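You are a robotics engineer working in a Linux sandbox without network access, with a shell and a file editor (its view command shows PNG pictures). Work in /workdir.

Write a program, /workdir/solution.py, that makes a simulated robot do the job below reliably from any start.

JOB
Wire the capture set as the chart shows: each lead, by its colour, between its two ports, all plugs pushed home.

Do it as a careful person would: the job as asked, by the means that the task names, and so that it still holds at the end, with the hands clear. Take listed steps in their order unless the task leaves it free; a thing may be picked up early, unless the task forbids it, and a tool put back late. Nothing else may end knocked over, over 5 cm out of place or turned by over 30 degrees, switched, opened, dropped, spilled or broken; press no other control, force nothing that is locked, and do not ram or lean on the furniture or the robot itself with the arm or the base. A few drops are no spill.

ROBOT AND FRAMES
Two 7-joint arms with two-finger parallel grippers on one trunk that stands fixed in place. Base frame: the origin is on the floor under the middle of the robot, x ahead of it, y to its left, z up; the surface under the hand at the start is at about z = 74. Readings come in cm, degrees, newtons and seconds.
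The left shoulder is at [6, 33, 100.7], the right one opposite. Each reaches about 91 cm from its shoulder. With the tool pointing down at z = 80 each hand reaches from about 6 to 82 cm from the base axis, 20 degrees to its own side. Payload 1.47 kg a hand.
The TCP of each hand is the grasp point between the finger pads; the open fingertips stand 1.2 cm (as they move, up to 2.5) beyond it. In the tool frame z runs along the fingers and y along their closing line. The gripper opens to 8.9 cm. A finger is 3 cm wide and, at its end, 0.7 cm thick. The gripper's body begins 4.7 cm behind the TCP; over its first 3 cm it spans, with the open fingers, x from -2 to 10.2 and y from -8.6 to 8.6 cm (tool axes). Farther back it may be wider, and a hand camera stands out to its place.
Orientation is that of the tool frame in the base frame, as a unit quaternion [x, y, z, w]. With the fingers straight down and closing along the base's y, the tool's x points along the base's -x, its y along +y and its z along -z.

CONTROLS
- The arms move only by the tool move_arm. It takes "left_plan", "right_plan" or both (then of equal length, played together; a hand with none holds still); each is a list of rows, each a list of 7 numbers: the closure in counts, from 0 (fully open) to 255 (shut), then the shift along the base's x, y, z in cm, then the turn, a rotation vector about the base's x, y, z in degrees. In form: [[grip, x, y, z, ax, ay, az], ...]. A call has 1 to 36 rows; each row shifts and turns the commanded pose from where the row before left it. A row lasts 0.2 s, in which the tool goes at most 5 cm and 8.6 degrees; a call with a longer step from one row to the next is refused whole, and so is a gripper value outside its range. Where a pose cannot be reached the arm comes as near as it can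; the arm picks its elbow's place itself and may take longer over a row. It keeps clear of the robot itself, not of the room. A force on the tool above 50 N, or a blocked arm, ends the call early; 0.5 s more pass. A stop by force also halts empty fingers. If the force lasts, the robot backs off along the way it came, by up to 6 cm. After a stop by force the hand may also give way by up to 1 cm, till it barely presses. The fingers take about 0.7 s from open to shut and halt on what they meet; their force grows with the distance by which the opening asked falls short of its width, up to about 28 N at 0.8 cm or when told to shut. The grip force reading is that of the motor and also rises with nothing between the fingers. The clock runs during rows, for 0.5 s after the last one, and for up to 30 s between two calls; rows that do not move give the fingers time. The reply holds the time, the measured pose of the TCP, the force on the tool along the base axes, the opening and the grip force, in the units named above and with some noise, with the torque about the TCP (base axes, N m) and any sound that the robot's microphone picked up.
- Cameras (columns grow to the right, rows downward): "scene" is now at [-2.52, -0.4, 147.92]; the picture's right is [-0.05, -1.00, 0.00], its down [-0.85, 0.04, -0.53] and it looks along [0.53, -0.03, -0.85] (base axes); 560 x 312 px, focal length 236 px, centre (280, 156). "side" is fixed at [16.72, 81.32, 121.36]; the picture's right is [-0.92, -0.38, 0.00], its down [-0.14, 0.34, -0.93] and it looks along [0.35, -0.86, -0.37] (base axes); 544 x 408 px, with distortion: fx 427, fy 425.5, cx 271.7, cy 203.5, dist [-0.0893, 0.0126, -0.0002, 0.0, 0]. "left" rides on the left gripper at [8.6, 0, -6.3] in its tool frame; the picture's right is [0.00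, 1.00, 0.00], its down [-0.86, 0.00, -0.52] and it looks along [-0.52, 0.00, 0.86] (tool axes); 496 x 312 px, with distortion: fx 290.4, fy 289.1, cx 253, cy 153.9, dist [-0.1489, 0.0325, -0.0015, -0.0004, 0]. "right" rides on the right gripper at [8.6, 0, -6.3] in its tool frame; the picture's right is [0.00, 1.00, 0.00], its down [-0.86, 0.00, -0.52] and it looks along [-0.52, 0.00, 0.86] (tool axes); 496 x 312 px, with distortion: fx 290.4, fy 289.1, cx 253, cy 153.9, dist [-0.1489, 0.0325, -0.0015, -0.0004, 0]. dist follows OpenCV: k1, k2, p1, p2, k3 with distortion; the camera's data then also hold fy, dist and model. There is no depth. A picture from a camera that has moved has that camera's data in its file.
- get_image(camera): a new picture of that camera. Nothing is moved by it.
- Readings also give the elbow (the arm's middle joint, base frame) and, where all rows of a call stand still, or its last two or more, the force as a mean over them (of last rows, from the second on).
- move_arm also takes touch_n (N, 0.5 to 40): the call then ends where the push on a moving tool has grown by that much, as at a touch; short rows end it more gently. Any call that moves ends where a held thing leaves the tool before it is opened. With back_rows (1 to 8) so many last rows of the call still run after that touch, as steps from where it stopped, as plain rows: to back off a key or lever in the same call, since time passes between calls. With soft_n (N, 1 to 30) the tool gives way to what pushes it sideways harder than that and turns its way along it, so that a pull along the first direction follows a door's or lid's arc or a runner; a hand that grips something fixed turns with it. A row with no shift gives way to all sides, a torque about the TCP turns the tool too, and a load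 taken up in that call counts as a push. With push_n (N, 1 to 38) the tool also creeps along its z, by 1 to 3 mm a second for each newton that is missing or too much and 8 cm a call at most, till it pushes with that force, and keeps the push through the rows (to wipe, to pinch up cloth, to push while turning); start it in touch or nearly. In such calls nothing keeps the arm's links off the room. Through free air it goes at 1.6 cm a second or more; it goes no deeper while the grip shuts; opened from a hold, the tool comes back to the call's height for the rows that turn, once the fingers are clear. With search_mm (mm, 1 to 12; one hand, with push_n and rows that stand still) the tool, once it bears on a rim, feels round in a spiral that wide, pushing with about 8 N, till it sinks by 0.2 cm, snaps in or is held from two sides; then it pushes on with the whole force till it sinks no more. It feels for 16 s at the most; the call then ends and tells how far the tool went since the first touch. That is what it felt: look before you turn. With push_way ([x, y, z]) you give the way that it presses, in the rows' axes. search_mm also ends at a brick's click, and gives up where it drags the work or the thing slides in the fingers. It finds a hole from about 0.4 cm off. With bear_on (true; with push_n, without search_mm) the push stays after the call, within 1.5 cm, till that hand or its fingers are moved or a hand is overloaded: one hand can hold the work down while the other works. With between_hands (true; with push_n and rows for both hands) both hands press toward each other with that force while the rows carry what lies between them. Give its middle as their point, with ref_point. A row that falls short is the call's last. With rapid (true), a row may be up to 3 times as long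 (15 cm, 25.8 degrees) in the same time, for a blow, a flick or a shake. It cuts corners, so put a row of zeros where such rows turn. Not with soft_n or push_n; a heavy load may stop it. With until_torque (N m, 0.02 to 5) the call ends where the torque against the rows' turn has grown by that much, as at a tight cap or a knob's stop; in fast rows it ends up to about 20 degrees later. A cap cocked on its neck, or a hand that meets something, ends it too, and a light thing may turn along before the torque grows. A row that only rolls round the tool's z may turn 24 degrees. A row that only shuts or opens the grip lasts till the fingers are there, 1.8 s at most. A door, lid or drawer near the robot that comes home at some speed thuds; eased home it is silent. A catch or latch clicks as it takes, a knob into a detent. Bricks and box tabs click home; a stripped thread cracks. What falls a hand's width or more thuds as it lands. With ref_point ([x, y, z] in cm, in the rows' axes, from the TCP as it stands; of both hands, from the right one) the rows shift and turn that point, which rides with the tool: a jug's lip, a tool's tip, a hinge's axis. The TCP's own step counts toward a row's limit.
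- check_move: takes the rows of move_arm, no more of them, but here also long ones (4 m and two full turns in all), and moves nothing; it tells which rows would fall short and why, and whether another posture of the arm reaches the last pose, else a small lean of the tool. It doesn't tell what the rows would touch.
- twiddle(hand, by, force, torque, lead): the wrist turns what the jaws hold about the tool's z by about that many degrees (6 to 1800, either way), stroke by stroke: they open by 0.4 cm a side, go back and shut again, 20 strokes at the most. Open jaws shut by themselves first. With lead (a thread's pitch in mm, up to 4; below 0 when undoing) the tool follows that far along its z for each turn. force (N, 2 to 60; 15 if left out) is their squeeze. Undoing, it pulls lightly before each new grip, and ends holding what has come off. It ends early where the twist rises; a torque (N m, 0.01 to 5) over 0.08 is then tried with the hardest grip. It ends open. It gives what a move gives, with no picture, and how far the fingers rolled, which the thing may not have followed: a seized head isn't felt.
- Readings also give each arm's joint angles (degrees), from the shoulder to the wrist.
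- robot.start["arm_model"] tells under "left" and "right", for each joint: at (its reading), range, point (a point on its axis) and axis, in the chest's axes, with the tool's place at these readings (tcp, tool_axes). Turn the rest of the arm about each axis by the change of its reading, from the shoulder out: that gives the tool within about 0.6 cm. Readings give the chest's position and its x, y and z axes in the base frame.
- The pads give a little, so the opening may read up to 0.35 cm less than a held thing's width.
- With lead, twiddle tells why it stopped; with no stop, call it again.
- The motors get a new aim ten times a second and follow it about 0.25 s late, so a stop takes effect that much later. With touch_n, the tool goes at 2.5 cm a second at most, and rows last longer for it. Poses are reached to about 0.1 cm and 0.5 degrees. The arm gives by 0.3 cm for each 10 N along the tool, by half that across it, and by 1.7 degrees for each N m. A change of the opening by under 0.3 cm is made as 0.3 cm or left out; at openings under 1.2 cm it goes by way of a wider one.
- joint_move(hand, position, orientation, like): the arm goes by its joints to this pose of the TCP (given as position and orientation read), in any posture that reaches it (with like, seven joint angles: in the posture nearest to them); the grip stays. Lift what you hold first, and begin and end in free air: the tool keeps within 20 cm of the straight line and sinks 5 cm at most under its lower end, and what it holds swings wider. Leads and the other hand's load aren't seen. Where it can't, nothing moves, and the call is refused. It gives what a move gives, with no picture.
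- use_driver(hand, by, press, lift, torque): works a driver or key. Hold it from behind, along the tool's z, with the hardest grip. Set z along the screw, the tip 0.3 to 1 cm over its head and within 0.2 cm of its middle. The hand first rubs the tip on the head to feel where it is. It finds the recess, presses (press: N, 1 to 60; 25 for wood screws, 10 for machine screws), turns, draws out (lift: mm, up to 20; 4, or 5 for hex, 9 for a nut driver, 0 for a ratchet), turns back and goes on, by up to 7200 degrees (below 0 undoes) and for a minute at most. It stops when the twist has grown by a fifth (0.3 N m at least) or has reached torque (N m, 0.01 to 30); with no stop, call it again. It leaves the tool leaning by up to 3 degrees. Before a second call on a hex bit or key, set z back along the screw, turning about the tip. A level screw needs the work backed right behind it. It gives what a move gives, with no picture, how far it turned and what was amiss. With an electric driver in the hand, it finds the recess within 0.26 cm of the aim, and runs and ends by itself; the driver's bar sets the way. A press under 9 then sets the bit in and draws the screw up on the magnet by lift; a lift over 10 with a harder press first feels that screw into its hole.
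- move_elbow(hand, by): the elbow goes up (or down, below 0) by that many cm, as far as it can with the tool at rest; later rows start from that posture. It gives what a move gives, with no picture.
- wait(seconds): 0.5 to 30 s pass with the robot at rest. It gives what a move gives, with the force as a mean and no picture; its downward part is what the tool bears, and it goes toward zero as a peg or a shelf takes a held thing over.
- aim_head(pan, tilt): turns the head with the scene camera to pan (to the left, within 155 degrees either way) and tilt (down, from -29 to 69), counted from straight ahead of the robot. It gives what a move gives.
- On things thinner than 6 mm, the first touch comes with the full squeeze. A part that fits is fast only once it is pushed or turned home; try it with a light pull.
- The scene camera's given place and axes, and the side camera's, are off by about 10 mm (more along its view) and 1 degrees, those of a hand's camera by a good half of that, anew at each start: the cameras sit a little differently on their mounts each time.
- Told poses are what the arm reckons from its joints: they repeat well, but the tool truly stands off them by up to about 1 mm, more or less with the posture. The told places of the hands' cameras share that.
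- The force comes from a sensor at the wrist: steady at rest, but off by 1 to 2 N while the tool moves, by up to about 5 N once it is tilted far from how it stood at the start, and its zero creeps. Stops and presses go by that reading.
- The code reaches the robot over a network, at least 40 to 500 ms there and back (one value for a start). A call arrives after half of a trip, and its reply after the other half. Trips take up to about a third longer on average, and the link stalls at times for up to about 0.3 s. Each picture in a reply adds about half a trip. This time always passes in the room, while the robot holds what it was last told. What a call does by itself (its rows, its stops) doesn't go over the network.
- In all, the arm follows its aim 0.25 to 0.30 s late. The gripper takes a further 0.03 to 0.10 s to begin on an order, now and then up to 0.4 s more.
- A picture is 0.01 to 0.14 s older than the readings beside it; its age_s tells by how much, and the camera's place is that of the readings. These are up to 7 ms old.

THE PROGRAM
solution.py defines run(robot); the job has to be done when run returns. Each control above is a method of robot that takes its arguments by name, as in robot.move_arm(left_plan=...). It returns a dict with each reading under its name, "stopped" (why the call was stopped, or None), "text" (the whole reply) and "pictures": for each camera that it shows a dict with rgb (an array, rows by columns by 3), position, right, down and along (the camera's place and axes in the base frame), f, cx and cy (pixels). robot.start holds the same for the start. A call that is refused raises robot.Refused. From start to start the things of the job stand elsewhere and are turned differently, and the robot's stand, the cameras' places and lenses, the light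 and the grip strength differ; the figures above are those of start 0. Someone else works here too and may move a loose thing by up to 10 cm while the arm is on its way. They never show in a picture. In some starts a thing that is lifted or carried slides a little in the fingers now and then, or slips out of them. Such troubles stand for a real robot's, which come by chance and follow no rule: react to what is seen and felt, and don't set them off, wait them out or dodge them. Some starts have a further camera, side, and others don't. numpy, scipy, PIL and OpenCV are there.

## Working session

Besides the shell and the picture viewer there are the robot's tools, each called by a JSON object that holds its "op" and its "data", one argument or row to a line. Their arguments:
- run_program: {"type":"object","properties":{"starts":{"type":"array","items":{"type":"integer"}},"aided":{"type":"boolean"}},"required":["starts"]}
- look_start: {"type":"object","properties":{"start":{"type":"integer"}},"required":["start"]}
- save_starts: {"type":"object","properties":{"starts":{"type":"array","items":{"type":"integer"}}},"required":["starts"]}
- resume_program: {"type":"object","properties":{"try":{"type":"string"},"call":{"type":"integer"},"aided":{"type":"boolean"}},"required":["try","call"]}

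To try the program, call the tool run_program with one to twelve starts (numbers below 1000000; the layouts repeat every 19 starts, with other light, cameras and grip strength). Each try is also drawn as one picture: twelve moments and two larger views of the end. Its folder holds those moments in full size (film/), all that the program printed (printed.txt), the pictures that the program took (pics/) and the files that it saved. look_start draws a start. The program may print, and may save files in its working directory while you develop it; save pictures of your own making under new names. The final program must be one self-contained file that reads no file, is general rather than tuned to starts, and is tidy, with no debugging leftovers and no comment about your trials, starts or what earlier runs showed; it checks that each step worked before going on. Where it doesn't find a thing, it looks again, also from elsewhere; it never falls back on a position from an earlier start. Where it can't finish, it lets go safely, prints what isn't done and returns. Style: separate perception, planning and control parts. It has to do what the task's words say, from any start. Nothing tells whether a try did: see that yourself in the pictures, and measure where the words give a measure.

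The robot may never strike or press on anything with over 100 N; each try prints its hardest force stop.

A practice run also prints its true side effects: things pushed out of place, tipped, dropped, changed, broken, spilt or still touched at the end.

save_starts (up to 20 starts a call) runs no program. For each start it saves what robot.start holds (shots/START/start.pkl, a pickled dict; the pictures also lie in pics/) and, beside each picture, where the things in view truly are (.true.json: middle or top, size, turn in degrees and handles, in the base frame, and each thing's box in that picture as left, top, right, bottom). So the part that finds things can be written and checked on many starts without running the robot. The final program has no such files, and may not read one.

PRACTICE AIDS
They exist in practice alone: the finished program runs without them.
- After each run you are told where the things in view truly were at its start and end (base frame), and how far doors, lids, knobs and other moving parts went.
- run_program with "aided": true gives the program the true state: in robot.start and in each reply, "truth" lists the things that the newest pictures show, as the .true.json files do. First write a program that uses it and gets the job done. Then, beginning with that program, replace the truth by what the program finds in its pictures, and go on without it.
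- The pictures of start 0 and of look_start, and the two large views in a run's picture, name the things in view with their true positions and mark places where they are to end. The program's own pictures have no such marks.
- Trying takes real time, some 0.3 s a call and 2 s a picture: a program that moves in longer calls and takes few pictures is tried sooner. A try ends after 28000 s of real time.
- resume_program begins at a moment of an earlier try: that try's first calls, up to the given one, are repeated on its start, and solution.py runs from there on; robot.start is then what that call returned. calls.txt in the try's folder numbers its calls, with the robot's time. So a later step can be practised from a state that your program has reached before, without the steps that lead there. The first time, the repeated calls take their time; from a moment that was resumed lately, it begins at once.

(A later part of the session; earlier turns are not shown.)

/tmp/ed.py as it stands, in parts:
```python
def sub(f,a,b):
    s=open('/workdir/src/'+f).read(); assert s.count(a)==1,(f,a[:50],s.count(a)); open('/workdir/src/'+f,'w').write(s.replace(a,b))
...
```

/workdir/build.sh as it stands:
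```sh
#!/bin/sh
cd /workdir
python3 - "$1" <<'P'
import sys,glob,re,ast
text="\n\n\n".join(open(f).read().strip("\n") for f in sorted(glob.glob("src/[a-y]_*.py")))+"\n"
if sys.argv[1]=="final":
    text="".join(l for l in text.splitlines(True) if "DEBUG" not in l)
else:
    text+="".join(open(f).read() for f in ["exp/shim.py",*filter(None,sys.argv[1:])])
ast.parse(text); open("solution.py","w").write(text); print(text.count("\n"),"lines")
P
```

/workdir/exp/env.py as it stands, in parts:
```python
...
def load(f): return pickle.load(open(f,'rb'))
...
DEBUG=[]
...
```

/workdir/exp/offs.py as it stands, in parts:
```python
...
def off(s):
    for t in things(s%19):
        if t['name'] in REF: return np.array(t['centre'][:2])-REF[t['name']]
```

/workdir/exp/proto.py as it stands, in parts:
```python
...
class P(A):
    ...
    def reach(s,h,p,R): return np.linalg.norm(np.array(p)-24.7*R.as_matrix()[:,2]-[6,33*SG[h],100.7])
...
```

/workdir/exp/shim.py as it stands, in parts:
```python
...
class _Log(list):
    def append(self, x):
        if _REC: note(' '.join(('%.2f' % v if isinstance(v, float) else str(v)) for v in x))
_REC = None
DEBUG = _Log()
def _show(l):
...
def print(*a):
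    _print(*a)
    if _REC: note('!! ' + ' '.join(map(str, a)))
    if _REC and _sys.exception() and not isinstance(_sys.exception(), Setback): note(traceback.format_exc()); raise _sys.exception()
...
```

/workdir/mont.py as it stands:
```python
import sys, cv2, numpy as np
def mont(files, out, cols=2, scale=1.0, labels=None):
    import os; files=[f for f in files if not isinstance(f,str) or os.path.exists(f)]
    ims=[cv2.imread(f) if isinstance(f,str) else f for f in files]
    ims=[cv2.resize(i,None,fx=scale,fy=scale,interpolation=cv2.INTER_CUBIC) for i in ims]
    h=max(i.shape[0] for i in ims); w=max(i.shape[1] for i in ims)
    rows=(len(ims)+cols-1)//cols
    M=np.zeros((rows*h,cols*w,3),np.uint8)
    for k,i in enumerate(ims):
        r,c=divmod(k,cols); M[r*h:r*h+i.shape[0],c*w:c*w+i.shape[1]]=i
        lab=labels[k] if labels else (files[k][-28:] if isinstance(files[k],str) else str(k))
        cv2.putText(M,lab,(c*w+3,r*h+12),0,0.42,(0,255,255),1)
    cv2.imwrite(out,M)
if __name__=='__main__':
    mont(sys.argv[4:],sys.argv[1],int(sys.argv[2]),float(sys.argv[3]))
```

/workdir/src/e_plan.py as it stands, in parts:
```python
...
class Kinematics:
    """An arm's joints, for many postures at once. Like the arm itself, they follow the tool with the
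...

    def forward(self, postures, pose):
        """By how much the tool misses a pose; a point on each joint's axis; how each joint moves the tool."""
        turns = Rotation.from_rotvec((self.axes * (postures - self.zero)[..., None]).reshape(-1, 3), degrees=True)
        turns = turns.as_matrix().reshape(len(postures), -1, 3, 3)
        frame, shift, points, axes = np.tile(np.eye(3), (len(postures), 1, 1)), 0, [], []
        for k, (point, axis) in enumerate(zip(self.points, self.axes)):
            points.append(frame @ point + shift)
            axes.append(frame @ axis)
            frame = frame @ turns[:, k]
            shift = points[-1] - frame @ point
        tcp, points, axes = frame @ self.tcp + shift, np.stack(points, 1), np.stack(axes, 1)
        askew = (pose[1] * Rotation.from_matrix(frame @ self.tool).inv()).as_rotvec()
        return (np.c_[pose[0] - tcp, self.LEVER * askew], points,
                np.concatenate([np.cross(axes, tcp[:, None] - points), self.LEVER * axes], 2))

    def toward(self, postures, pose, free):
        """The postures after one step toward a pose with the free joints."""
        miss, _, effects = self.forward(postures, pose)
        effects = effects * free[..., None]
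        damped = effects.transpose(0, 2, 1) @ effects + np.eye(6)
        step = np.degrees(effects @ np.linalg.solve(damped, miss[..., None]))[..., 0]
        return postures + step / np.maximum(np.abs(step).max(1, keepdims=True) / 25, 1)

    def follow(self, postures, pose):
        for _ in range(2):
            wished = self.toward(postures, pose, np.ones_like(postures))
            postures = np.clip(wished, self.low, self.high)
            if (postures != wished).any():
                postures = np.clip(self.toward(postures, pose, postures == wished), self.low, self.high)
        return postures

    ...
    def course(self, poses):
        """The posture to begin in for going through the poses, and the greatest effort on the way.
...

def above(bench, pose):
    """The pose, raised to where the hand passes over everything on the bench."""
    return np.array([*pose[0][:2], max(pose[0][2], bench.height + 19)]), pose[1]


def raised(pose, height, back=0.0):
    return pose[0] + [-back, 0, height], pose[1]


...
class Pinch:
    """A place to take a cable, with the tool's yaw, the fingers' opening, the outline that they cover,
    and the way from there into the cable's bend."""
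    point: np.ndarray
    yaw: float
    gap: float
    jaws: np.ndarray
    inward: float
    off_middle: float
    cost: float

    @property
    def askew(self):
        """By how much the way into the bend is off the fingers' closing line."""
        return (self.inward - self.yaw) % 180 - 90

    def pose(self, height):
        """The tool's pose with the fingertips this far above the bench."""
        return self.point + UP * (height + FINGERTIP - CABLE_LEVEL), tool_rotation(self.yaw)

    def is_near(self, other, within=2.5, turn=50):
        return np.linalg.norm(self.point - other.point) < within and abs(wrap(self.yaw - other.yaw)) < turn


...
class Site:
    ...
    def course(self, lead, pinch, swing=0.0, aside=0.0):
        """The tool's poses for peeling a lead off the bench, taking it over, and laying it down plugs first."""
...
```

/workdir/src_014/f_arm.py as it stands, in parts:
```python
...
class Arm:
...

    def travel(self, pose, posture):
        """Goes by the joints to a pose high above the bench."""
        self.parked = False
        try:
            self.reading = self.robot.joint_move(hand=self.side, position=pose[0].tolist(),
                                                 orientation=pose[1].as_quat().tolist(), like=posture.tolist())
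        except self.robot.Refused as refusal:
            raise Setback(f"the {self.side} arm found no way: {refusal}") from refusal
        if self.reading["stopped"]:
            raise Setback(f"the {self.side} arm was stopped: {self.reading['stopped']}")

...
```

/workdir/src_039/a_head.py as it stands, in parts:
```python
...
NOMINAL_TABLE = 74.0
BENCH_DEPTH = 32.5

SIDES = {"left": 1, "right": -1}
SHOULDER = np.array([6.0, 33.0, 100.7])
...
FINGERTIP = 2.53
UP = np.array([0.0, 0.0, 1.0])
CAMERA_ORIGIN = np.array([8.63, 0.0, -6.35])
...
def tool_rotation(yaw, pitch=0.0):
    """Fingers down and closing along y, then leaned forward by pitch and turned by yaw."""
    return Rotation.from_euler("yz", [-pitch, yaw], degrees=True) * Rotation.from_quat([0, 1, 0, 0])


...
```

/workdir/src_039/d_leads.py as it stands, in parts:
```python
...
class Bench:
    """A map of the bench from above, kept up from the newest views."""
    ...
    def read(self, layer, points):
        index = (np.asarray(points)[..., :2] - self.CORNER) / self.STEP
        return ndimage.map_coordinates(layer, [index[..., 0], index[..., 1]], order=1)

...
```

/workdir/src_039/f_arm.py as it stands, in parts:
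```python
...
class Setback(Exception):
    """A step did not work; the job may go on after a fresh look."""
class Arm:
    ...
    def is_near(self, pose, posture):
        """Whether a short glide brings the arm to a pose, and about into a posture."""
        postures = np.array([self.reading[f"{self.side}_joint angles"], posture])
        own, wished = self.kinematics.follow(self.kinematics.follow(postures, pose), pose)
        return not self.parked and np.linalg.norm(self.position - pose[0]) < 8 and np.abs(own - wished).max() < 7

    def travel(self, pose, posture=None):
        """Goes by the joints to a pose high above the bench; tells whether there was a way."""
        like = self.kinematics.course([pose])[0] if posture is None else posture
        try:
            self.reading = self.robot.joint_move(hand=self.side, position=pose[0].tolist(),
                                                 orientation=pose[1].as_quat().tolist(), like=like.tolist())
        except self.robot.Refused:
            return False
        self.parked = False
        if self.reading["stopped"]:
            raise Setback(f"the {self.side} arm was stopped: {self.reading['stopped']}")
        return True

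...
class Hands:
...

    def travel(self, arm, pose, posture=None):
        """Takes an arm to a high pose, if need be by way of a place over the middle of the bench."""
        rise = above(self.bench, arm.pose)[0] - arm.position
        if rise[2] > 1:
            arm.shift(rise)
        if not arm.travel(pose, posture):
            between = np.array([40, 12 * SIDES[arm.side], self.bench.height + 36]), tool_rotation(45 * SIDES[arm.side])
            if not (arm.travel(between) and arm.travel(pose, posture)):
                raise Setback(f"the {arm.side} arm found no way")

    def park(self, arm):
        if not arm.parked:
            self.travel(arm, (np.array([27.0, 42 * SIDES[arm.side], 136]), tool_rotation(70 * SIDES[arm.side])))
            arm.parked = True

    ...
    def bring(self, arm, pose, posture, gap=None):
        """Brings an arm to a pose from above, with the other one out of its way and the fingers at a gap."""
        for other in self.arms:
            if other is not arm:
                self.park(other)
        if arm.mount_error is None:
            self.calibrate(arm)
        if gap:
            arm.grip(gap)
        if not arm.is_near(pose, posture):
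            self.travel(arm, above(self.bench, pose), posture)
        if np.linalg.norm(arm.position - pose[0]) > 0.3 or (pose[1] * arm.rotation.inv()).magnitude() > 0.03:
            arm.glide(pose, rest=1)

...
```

View /workdir/start0/pics/000_side.png

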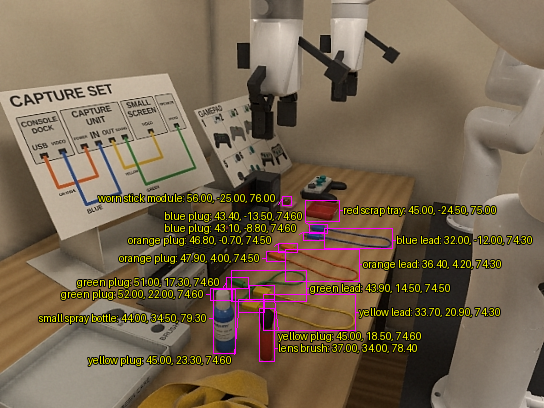

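```bash
cd /workdir; cat > /tmp/j1.py <<'E'
exec(open('/workdir/exp/env.py').read())
np.set_printoptions(precision=1,suppress=True,linewidth=200)
out=[]
for d in sorted(glob.glob('/workdir/runs/03[249]_*')):
    st,calls=load(d+'/record.pkl'); s0=int(d.split('start')[1]); o=off(s0) if callable(off) else off[s0%19]
    K={s:Kinematics(s,st) for s in SIDES}; last=st
    for n,(name,k,r) in enumerate(calls,1):
        if isinstance(r,str): continue
        if name=='joint_move':
            s=k['hand']; a=np.array(last[s+'_joint angles'],float); b=np.array(r[s+'_joint angles'],float)
            if r['stopped']: print(d,n,a,k['like'],b,(b-a)/(np.array(k['like'])-a)); b=np.array(k['like'])
            Q=np.linspace(a,b,41); miss,pts,_=K[s].forward(Q,(np.zeros(3),Rotation.identity()))
            tcp=-miss[:,:3]; R=Rotation.from_rotvec(-miss[:,3:]/20)
            body=np.stack([tcp+R.apply(p) for p in ([0,0,2.5],[10.2,0,-4.7],[0,8.6,-4.7],[0,-8.6,-4.7],[0,4.5,1.2],[0,-4.5,1.2])],1)-[o[0],o[1],74]
            line=np.linspace(tcp[0],tcp[-1],200); dev=cKDTree(line).query(tcp)[0].max()
            # clearance to the screen/speaker box and the chart
            scr=np.linalg.norm(np.maximum(np.maximum([55,-19,0]-body,body-[66,3,13]),0),axis=2).min()
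            chart=(69+0.3*np.maximum(body[...,2]-5,0)-body[...,0]+np.maximum(body[...,2]-42,0)).min()
            bot=np.linalg.norm(np.maximum(np.maximum([35,32,0]-body,body-[46,36,10.6]),0),axis=2).min()
            out.append((d[-13:],n,s,np.abs(b-a).max(),np.abs(b-a)[:6].max(),dev,scr,chart,bot,body[...,2].min(),tcp[0]-[*o,74],tcp[-1]-[*o,74],np.abs(b-np.array(k['like'])).max(),r['clock']-last['clock']))
        if 'left_joint angles' in r: last=r
pickle.dump(out,open('/tmp/j1.pkl','wb')); print(len(out))
for key,name in ((6,'screen'),(7,'chart'),(8,'bottle'),(9,'low')):
    print(name)
    for x in sorted(out,key=lambda x:x[key])[:12]: print(x[0],x[1],x[2],'dq %3d %3d dev %4.1f scr %4.1f chart %4.1f bot %4.1f low %4.1f'%x[3:10],*x[10:12],'off like %d t %.1f'%x[12:])
E
cat exp/offs.py; python3 /tmp/j1.py
```

```text
import json,glob,numpy as np
REF={'lens brush':(37,34),'red scrap tray':(45,-24.5),'worn stick module':(56,-25),'small spray bottle':(44,34.5)}
def things(s):
    T={}
    for f in glob.glob(f'/workdir/shots/{s}/pics/*.true.json'):
        for t in json.load(open(f))['things']: T[(t['name'],tuple(t['centre']))]=t
    return list(T.values())
def off(s):
    for t in things(s%19):
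        if t['name'] in REF: return np.array(t['centre'][:2])-REF[t['name']]
/workdir/runs/039_start2044 405 [   5.8    9.4   10.2  113.3   -3.3   52.8 -162.5] [76.74735755371698, 26.958831733686804, -80.84520812400383, 115.90760745957245, 31.953267920711834, 58.228804946967884, 161.34743040909322] [ 56.1  22.7 -52.4 113.5  26.   50.1  60.6] [ 0.7  0.8  0.7  0.1  0.8 -0.5  0.7]
2262
screen
039_start2044 405 right dq 323  91 dev  6.7 scr  0.0 chart 11.8 bot 30.5 low  9.9 [51.7 -4.2 18.9] [ 51.7 -14.5  18.9] off like 0 t 4.9
039_start2044 441 right dq 323  90 dev  6.7 scr  0.0 chart 11.8 bot 30.4 low  9.9 [51.6 -4.3 18.9] [ 51.8 -14.5  18.9] off like 0 t 7.0
039_start2044 409 right dq 187  95 dev  5.6 scr  0.9 chart  9.5 bot  5.9 low 10.9 [ 53.9 -10.   18.9] [51.7 28.4 18.9] off like 0 t 4.4
034_start2028 626 left dq  81  81 dev  3.9 scr  2.2 chart 16.5 bot  9.2 low 14.7 [ 51.7 -14.6  18.9] [51.8 28.3 18.9] off like 1 t 2.5
039_start2047 523 left dq  82  82 dev  4.0 scr  2.2 chart 16.4 bot  9.1 low 14.8 [ 51.8 -14.4  19. ] [51.8 28.4 18.9] off like 1 t 3.0
039_start2043 451 right dq  60  60 dev  1.5 scr  3.5 chart 18.8 bot  8.3 low 15.2 [51.8 -4.4 18.8] [51.9 28.4 18.8] off like 1 t 2.0
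039_start2041 542 right dq  67  67 dev  3.6 scr  3.7 chart 16.7 bot  9.4 low 16.5 [ 51.9 -14.6  19. ] [52.1 28.4 19. ] off like 1 t 2.5
034_start2027 517 right dq  65  65 dev  1.1 scr  3.8 chart 19.4 bot  8.2 low 15.6 [51.8 -4.4 18.9] [51.8 28.4 19. ] off like 1 t 2.3
032_start1001 514 right dq  65  65 dev  1.1 scr  3.9 chart 19.5 bot  8.2 low 15.7 [51.7 -4.3 18.9] [51.8 28.4 19. ] off like 1 t 2.2
039_start2044 373 right dq  56  56 dev  1.7 scr  4.0 chart 18.9 bot  9.0 low 16.3 [51.7 -4.2 18.9] [51.7 28.3 18.8] off like 0 t 2.1
032_start1067 598 left dq  68  68 dev  5.9 scr  4.0 chart 15.6 bot  9.0 low 16.3 [ 51.6 -14.6  18.9] [51.7 28.3 18.8] off like 1 t 2.4
032_start1012 544 left dq  88  88 dev  9.9 scr  4.0 chart 15.4 bot  9.0 low 16.3 [ 51.7 -14.3  18.8] [51.6 28.4 18.9] off like 1 t 2.5
chart
039_start2044 409 right dq 187  95 dev  5.6 scr  0.9 chart  9.5 bot  5.9 low 10.9 [ 53.9 -10.   18.9] [51.7 28.4 18.9] off like 0 t 4.4
032_start1053 40 left dq  68  68 dev 23.6 scr  5.6 chart 10.7 bot 30.3 low 16.6 [ 48.1 -13.7  18.7] [32. 52. 62.] off like 0 t 2.8
039_start2043 40 left dq  68  68 dev 23.7 scr  5.8 chart 10.7 bot 30.2 low 16.8 [ 47.9 -13.5  18.9] [31.9 52.  62. ] off like 0 t 3.0
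039_start2036 40 left dq  73  73 dev 23.1 scr  6.2 chart 11.5 bot 32.1 low 16.9 [ 47.8 -15.2  19. ] [32. 47. 62.] off like 1 t 2.9
039_start2044 405 right dq 323  91 dev  6.7 scr  0.0 chart 11.8 bot 30.5 low  9.9 [51.7 -4.2 18.9] [ 51.7 -14.5  18.9] off like 0 t 4.9
034_start2021 537 left dq 324 142 dev 10.3 scr 12.5 chart 11.8 bot  1.3 low  6.7 [51.8 28.5 18.9] [51.8 23.6 18.9] off like 0 t 7.2
039_start2044 441 right dq 323  90 dev  6.7 scr  0.0 chart 11.8 bot 30.4 low  9.9 [51.6 -4.3 18.9] [ 51.8 -14.5  18.9] off like 0 t 7.0
032_start1067 632 left dq  66  66 dev 19.9 scr  4.5 chart 12.7 bot 32.1 low 16.4 [ 51.8 -14.5  18.9] [32. 47. 62.] off like 0 t 2.5
039_start2047 557 left dq  66  66 dev 19.9 scr  4.6 chart 12.7 bot 32.0 low 16.4 [ 51.7 -14.5  18.9] [32. 47. 62.] off like 0 t 2.9
034_start2028 660 left dq  66  66 dev 20.0 scr  4.6 chart 12.8 bot 32.0 low 16.4 [ 51.7 -14.6  18.9] [31.9 47.  62.1] off like 0 t 2.5
032_start1001 46 left dq  74  74 dev 23.5 scr  5.6 chart 12.8 bot 27.4 low 16.7 [ 48.2 -11.8  18.8] [27. 52. 62.] off like 2 t 2.9
039_start2036 483 left dq  66  66 dev 19.7 scr  4.7 chart 13.0 bot 32.3 low 16.5 [ 51.7 -14.6  19. ] [32. 47. 62.] off like 1 t 2.2
bottle
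034_start2021 537 left dq 324 142 dev 10.3 scr 12.5 chart 11.8 bot  1.3 low  6.7 [51.8 28.5 18.9] [51.8 23.6 18.9] off like 0 t 7.2
032_start1055 24 right dq  52  52 dev  3.0 scr 17.0 chart 23.6 bot  4.2 low 14.6 [47.6 34.2 18.9] [47.6 22.3 19. ] off like 2 t 2.1
034_start2022 24 right dq  53  53 dev  3.2 scr 17.0 chart 23.3 bot  4.3 low 14.6 [47.9 34.2 19. ] [47.8 22.3 19. ] off like 2 t 2.1
034_start2024 24 right dq  52  52 dev  3.1 scr 16.8 chart 23.0 bot  4.3 low 14.5 [48.2 34.4 18.9] [48.1 22.4 18.9] off like 2 t 2.0
032_start1055 57 right dq  44  43 dev  2.7 scr 14.1 chart 29.4 bot  4.8 low 13.9 [42.4  9.8 18.9] [32.9 32.9 18.8] off like 0 t 2.1
034_start2016 24 right dq  52  52 dev  2.5 scr 13.2 chart 23.6 bot  5.0 low 14.6 [47.6 29.8 18.9] [47.6 17.8 18.8] off like 3 t 2.1
032_start1009 24 right dq  52  52 dev  2.5 scr 13.3 chart 23.5 bot  5.0 low 14.7 [47.6 29.9 19. ] [47.7 17.9 18.9] off like 3 t 2.0
034_start2021 212 left dq 190  99 dev  8.6 scr 12.9 chart 20.4 bot  5.3 low 11.5 [51.8 28.4 18.9] [32.5 12.7 31.8] off like 0 t 4.6
034_start2018 170 right dq 183  87 dev  9.0 scr 15.1 chart 27.5 bot  5.6 low  7.6 [42.1 14.9 18.9] [30.3 21.6 18.9] off like 3 t 4.5
039_start2043 61 right dq  46  46 dev  2.8 scr 13.6 chart 29.2 bot  5.8 low 13.9 [42.5 10.  18.9] [31.1 32.3 18.9] off like 0 t 1.8
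034_start2018 195 right dq 143  87 dev  9.7 scr 15.1 chart 27.5 bot  5.9 low  6.9 [42.1 14.8 18.9] [29.1 19.1 19. ] off like 2 t 3.7
039_start2044 409 right dq 187  95 dev  5.6 scr  0.9 chart  9.5 bot  5.9 low 10.9 [ 53.9 -10.   18.9] [51.7 28.4 18.9] off like 0 t 4.4
low
039_start2043 98 left dq 106 106 dev 11.4 scr 19.1 chart 35.5 bot 31.9 low  5.2 [28.8 -5.6 18.8] [32.4 -8.9 31.9] off like 0 t 2.9
034_start2018 240 right dq 118 118 dev 10.8 scr 19.5 chart 36.7 bot 27.1 low  6.1 [27.  -2.4 19. ] [32.5 -2.4 31.9] off like 4 t 3.4
034_start2021 537 left dq 324 142 dev 10.3 scr 12.5 chart 11.8 bot  1.3 low  6.7 [51.8 28.5 18.9] [51.8 23.6 18.9] off like 0 t 7.2
034_start2018 195 right dq 143  87 dev  9.7 scr 15.1 chart 27.5 bot  5.9 low  6.9 [42.1 14.8 18.9] [29.1 19.1 19. ] off like 2 t 3.7
034_start2018 170 right dq 183  87 dev  9.0 scr 15.1 chart 27.5 bot  5.6 low  7.6 [42.1 14.9 18.9] [30.3 21.6 18.9] off like 3 t 4.5
032_start1011 133 right dq 110 110 dev 13.6 scr 13.9 chart 30.8 bot 22.2 low  7.7 [ 40.8 -12.5  32.3] [37.5  4.4 19. ] off like 2 t 3.0
032_start1011 155 right dq 193 114 dev 12.4 scr  4.4 chart 20.3 bot 16.0 low  8.4 [51.9 -4.3 18.9] [32.6 12.8 31.8] off like 1 t 4.6
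039_start2050 221 right dq 232  94 dev  9.6 scr 14.5 chart 27.6 bot  9.0 low  9.1 [32.4 10.5 31.9] [40.3 14.2 18.9] off like 1 t 5.5
039_start2044 405 right dq 323  91 dev  6.7 scr  0.0 chart 11.8 bot 30.5 low  9.9 [51.7 -4.2 18.9] [ 51.7 -14.5  18.9] off like 0 t 4.9
039_start2044 441 right dq 323  90 dev  6.7 scr  0.0 chart 11.8 bot 30.4 low  9.9 [51.6 -4.3 18.9] [ 51.8 -14.5  18.9] off like 0 t 7.0
034_start2022 278 right dq 132 132 dev  9.0 scr  4.2 chart 20.4 bot 27.1 low 10.2 [ 51.8 -14.6  18.9] [40.7  6.5 32.4] off like 2 t 3.7
039_start2049 500 right dq 156 102 dev  6.9 scr 17.8 chart 32.3 bot 11.7 low 10.4 [32.4 12.8 31.8] [37.2  9.8 18.9] off like 1 t 3.9
```

```bash
cd /workdir; python3 - <<'E'
exec(open('/tmp/ed.py').read())
between('e_plan.py','''    def forward(self, postures, pose):''','''    def toward(self''','''    def chain(self, postures):
        """The tool's place and axes, and each joint's axis as a point and a direction."""
        turns = Rotation.from_rotvec((self.axes * (postures - self.zero)[..., None]).reshape(-1, 3), degrees=True)
        turns = turns.as_matrix().reshape(len(postures), -1, 3, 3)
        frame, shift, points, axes = np.tile(np.eye(3), (len(postures), 1, 1)), 0, [], []
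        for k, (point, axis) in enumerate(zip(self.points, self.axes)):
            points.append(frame @ point + shift)
            axes.append(frame @ axis)
            frame = frame @ turns[:, k]
            shift = points[-1] - frame @ point
        return frame @ self.tcp + shift, frame @ self.tool, np.stack(points, 1), np.stack(axes, 1)

    def lowest(self, first, last):
        """How low the hand comes while the joints turn evenly from one posture to another."""
        tcp, tool, _, _ = self.chain(np.linspace(first, last, 25))
        return (tcp[:, 2:] + tool[:, 2] @ HAND_CORNERS.T).min()

    def forward(self, postures, pose):
        """By how much the tool misses a pose; a point on each joint's axis; how each joint moves the tool."""
        tcp, tool, points, axes = self.chain(postures)
        askew = (pose[1] * Rotation.from_matrix(tool).inv()).as_rotvec()
        return (np.c_[pose[0] - tcp, self.LEVER * askew], points,
                np.concatenate([np.cross(axes, tcp[:, None] - points), self.LEVER * axes], 2))

''')
between('e_plan.py','def above(bench, pose):','def raised(','''def above(bench, pose, extra=0.0):
    """The pose, raised to where the hand passes over everything on the bench. With extra height, a far
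    pose is also drawn in, to stay within reach."""
    rise = max(bench.height + TALLEST + 5 + extra - pose[0][2], 0)
    return raised(pose, rise, back=0.5 * min(rise, extra) * (pose[0][0] > 40))


''')
sub('a_head.py','BENCH_DEPTH = 32.5\n','BENCH_DEPTH = 32.5\nTALLEST = 14.0\n')
sub('a_head.py','UP = np.array','HAND_CORNERS = np.array([(0, 4.5, 2), (0, -4.5, 2), (0, 8.6, -4.7), (0, -8.6, -4.7), (10.2, 0, -4.7)])\nUP = np.array')
sub('f_arm.py','''    @property
    def gap(self):''','''    @property
    def posture(self):
        return np.array(self.reading[f"{self.side}_joint angles"], float)

    @property
    def gap(self):''')
sub('f_arm.py','''postures = np.array([self.reading[f"{self.side}_joint angles"], posture])''','''postures = np.array([self.posture, posture])''')
between('f_arm.py','''    def travel(self, pose, posture=None):''','''        except self.robot.Refused''','''    def travel(self, pose, posture):
        """Goes by the joints to a pose high above the bench; tells whether there was a way."""
        try:
            self.reading = self.robot.joint_move(hand=self.side, position=pose[0].tolist(),
                                                 orientation=pose[1].as_quat().tolist(), like=posture.tolist())
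''')
between('f_arm.py','''    def travel(self, arm, pose, posture=None):''','''    def park(self''','''    def pass_over(self, arm, pose, posture=None):
        """Takes an arm by its joints to above a pose; tells whether there was a way. The hand dips where
        the posture changes much, so both ends of the way are raised until it stays clear."""
        start, kinematics = arm.pose, arm.kinematics
        if posture is None:
            posture = kinematics.course([pose])[0]
        for extra in (0, 5, 10, 15):
            rise = above(self.bench, start, extra)[0] - arm.position
            if rise[2] > 1:
                arm.shift(rise)
            end = above(self.bench, pose, extra)
            posture = kinematics.follow(posture[None], end)[0]
            if kinematics.lowest(arm.posture, posture) > self.bench.height + TALLEST:
                break
        DEBUG.extend([('extra', extra, kinematics.lowest(arm.posture, posture) - self.bench.height)] * (extra > 0))
        return arm.travel(end, posture)

    def travel(self, arm, pose, posture=None):
        """Takes an arm to above a pose, if need be by way of a place over the middle of the bench."""
        if not self.pass_over(arm, pose, posture):
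            between = np.array([40, 12 * SIDES[arm.side], self.bench.height + 36]), tool_rotation(45 * SIDES[arm.side])
            if not (self.pass_over(arm, between) and self.pass_over(arm, pose, posture)):
                raise Setback(f"the {arm.side} arm found no way")

''')
sub('f_arm.py','self.travel(arm, above(self.bench, pose), posture)','self.travel(arm, pose, posture)')
s=open('exp/shim.py').read()
if 'def extend' not in s:
    s=s.replace("_REC = None\n","    def extend(self, xs):\n        for x in xs: self.append(x)\n_REC = None\n",1); open('exp/shim.py','w').write(s)
E
cat > /tmp/j2.py <<'E'
exec(open('/workdir/exp/env.py').read())
np.set_printoptions(precision=1,suppress=True,linewidth=200)
import collections
bench=Bench(74.0); C=collections.Counter(); bad=[]
for d in sorted(glob.glob('/workdir/runs/03[249]_*')):
    st,calls=load(d+'/record.pkl'); K={s:Kinematics(s,st) for s in SIDES}; last=st
    for n,(name,k,r) in enumerate(calls,1):
        if isinstance(r,str): continue
        if name=='joint_move':
            s=k['hand']; a=np.array(last[s+'_joint angles'],float); b=np.array(k['like']); k_=K[s]
            start=np.array(last[s+'_position']),Rotation.from_quat(last[s+'_orientation']); pose=np.array(k['position']),Rotation.from_quat(k['orientation'])
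            b0=b
            for extra in (0,5,10,15):
                p0,p1=above(bench,start,extra),above(bench,pose,extra)
                a=k_.follow(a[None],p0)[0]; b=k_.follow(b[None],p1)[0]; low=k_.lowest(a,b)-74
                if low>TALLEST: break
            C[extra]+=1
            m=[np.linalg.norm(k_.forward(q[None],p)[0]) for q,p in ((a,p0),(b,p1))]
            if extra==0: C['moved']+=np.abs(b-b0).max()>3
            if low<TALLEST or max(m)>0.3: bad.append((d[-13:],n,extra,round(low,1),np.round(m,1),start[0],pose[0]))
        if 'left_joint angles' in r: last=r
print(C)
for b in bad: print(*b)
E
python3 /tmp/j2.py
```

```text
Counter({0: 2215, 5: 32, 15: 11, 10: 4, 'moved': np.int64(0)})
034_start2018 240 15 14.0 [0. 0.] [22.1  2.6 93. ] [ 27.5   2.6 105.8]
034_start2021 537 5 15.8 [0.1 1. ] [56.8 33.4 93. ] [56.8 28.6 92.9]
```

```bash
cd /workdir && ./build.sh && python3 exp/lint.py; wc -l solution.py src/*.py; diff -r src src_039 | head -150
```

```text
2234 lines
unused import time
unused local awkwardness pinch
unused local courses lead
unused local courses bench
unused local courses from_clutter
unused local way_back lead
unused def __getattr__
unused attr npic
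1558 169 DEBUG.append(('search', self.position, self.force, self.reading.get(f'the {self.side} tool went since the first touch'), (self.reading['stopped'] or '')[28:90]))
1859 129 DEBUG.append(('pinch', arm.side, way.pinch.point, way.pinch.yaw, way.pinch.gap, way.pinch.off_middle, float(way.pinch.cost)))
2178 162 return c[0].upper() if a == WIRED else (c[0] + '@%d,%d,%d' % (*a.point[:2].round(), a.yaw) if isinstance(a, Site) else c[0] + '~%d,%d' % (a.turn, a.shift[0]))
2180 128 _REC.notes.append('%4d %6.1f %s' % (len(_REC.calls), _REC.clock, text)); open('notes.txt', 'a').write(_REC.notes[-1] + '\n')
2183 142 s.robot = robot; s.start = robot.start; s.Refused = robot.Refused; s.calls = []; s.notes = []; s.clock = 0; s.truth = None; s.npic = 0
2193 128 s.truth = r.get('truth'); cv2.imwrite('p%04d.jpg' % len(s.calls), r['pictures'][kw['camera']]['rgb'][..., ::-1])
2197 198 return [(np.round(np.array(t['centre']) - heading(t['yaw'] + 90) * KINDS[colour].tip / 2, 2).tolist(), wrap(t['yaw'] + 90), t['tilt']) for t in _REC.truth or [] if t['name'] == colour + ' plug']
2214 174 _wrap(Scene, 'get_bearings', after=lambda j, r: note('face %.2f table %.2f z %.2f y %s' % (j.face, j.bench.height, j.row[0].place[2], np.array([p.place[1] for p in j.row]))))
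2217 129 _wrapf('plug_in', before=lambda j, l, p, port: note('== PLUG %s %s %s -> %.1f' % (l.colour, p.centre[:2], p.yaw, port.place[1])))
2220 195 _wrap(Scene, 'survey', after=lambda j, r, *a: note('survey ' + ' '.join('%s:%s' % (c[0], [np.r_[p.centre[:2], p.yaw].round().astype(int).tolist() for p in l.plugs]) for c, l in j.leads.items())))
2225 132 if _REC and _sys.exception() and not isinstance(_sys.exception(), Setback): note(traceback.format_exc()); raise _sys.exception()
undefined set()
  2234 solution.py
   108 src/a_head.py
   164 src/b_camera.py
   123 src/c_ports.py
   393 src/d_leads.py
   634 src/e_plan.py
   261 src/f_arm.py
   477 src/g_job.py
  4394 total
diff -r src/a_head.py src_039/a_head.py
50d49
< TALLEST = 14.0
61d59
< HAND_CORNERS = np.array([(0, 4.5, 2), (0, -4.5, 2), (0, 8.6, -4.7), (0, -8.6, -4.7), (10.2, 0, -4.7)])
diff -r src/e_plan.py src_039/e_plan.py
42,43c42,43
<     def chain(self, postures):
<         """The tool's place and axes, and each joint's axis as a point and a direction."""
---
>     def forward(self, postures, pose):
>         """By how much the tool misses a pose; a point on each joint's axis; how each joint moves the tool."""
52,62c52,53
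<         return frame @ self.tcp + shift, frame @ self.tool, np.stack(points, 1), np.stack(axes, 1)
< 
<     def lowest(self, first, last):
<         """How low the hand comes while the joints turn evenly from one posture to another."""
<         tcp, tool, _, _ = self.chain(np.linspace(first, last, 25))
<         return (tcp[:, 2:] + tool[:, 2] @ HAND_CORNERS.T).min()
< 
<     def forward(self, postures, pose):
<         """By how much the tool misses a pose; a point on each joint's axis; how each joint moves the tool."""
<         tcp, tool, points, axes = self.chain(postures)
<         askew = (pose[1] * Rotation.from_matrix(tool).inv()).as_rotvec()
---
>         tcp, points, axes = frame @ self.tcp + shift, np.stack(points, 1), np.stack(axes, 1)
>         askew = (pose[1] * Rotation.from_matrix(frame @ self.tool).inv()).as_rotvec()
121,125c112,114
< def above(bench, pose, extra=0.0):
<     """The pose, raised to where the hand passes over everything on the bench. With extra height, a far
<     pose is also drawn in, to stay within reach."""
<     rise = max(bench.height + TALLEST + 5 + extra - pose[0][2], 0)
<     return raised(pose, rise, back=0.5 * min(rise, extra) * (pose[0][0] > 40))
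---
> def above(bench, pose):
>     """The pose, raised to where the hand passes over everything on the bench."""
>     return np.array([*pose[0][:2], max(pose[0][2], bench.height + 19)]), pose[1]
diff -r src/f_arm.py src_039/f_arm.py
36,39d35
<     def posture(self):
<         return np.array(self.reading[f"{self.side}_joint angles"], float)
< 
<     @property
139c135
<         postures = np.array([self.posture, posture])
---
>         postures = np.array([self.reading[f"{self.side}_joint angles"], posture])
143c139
<     def travel(self, pose, posture):
---
>     def travel(self, pose, posture=None):
144a141
>         like = self.kinematics.course([pose])[0] if posture is None else posture
147c144
<                                                  orientation=pose[1].as_quat().tolist(), like=posture.tolist())
---
>                                                  orientation=pose[1].as_quat().tolist(), like=like.tolist())
176,192d172
<     def pass_over(self, arm, pose, posture=None):
<         """Takes an arm by its joints to above a pose; tells whether there was a way. The hand dips where
<         the posture changes much, so both ends of the way are raised until it stays clear."""
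<         start, kinematics = arm.pose, arm.kinematics
<         if posture is None:
<             posture = kinematics.course([pose])[0]
<         for extra in (0, 5, 10, 15):
<             rise = above(self.bench, start, extra)[0] - arm.position
<             if rise[2] > 1:
<                 arm.shift(rise)
<             end = above(self.bench, pose, extra)
<             posture = kinematics.follow(posture[None], end)[0]
<             if kinematics.lowest(arm.posture, posture) > self.bench.height + TALLEST:
<                 break
<         DEBUG.extend([('extra', extra, kinematics.lowest(arm.posture, posture) - self.bench.height)] * (extra > 0))
<         return arm.travel(end, posture)
< 
194,195c174,178
<         """Takes an arm to above a pose, if need be by way of a place over the middle of the bench."""
<         if not self.pass_over(arm, pose, posture):
---
>         """Takes an arm to a high pose, if need be by way of a place over the middle of the bench."""
>         rise = above(self.bench, arm.pose)[0] - arm.position
>         if rise[2] > 1:
>             arm.shift(rise)
>         if not arm.travel(pose, posture):
197c180
<             if not (self.pass_over(arm, between) and self.pass_over(arm, pose, posture)):
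---
>             if not (arm.travel(between) and arm.travel(pose, posture)):
225c208
<             self.travel(arm, pose, posture)
---
>             self.travel(arm, above(self.bench, pose), posture)
```

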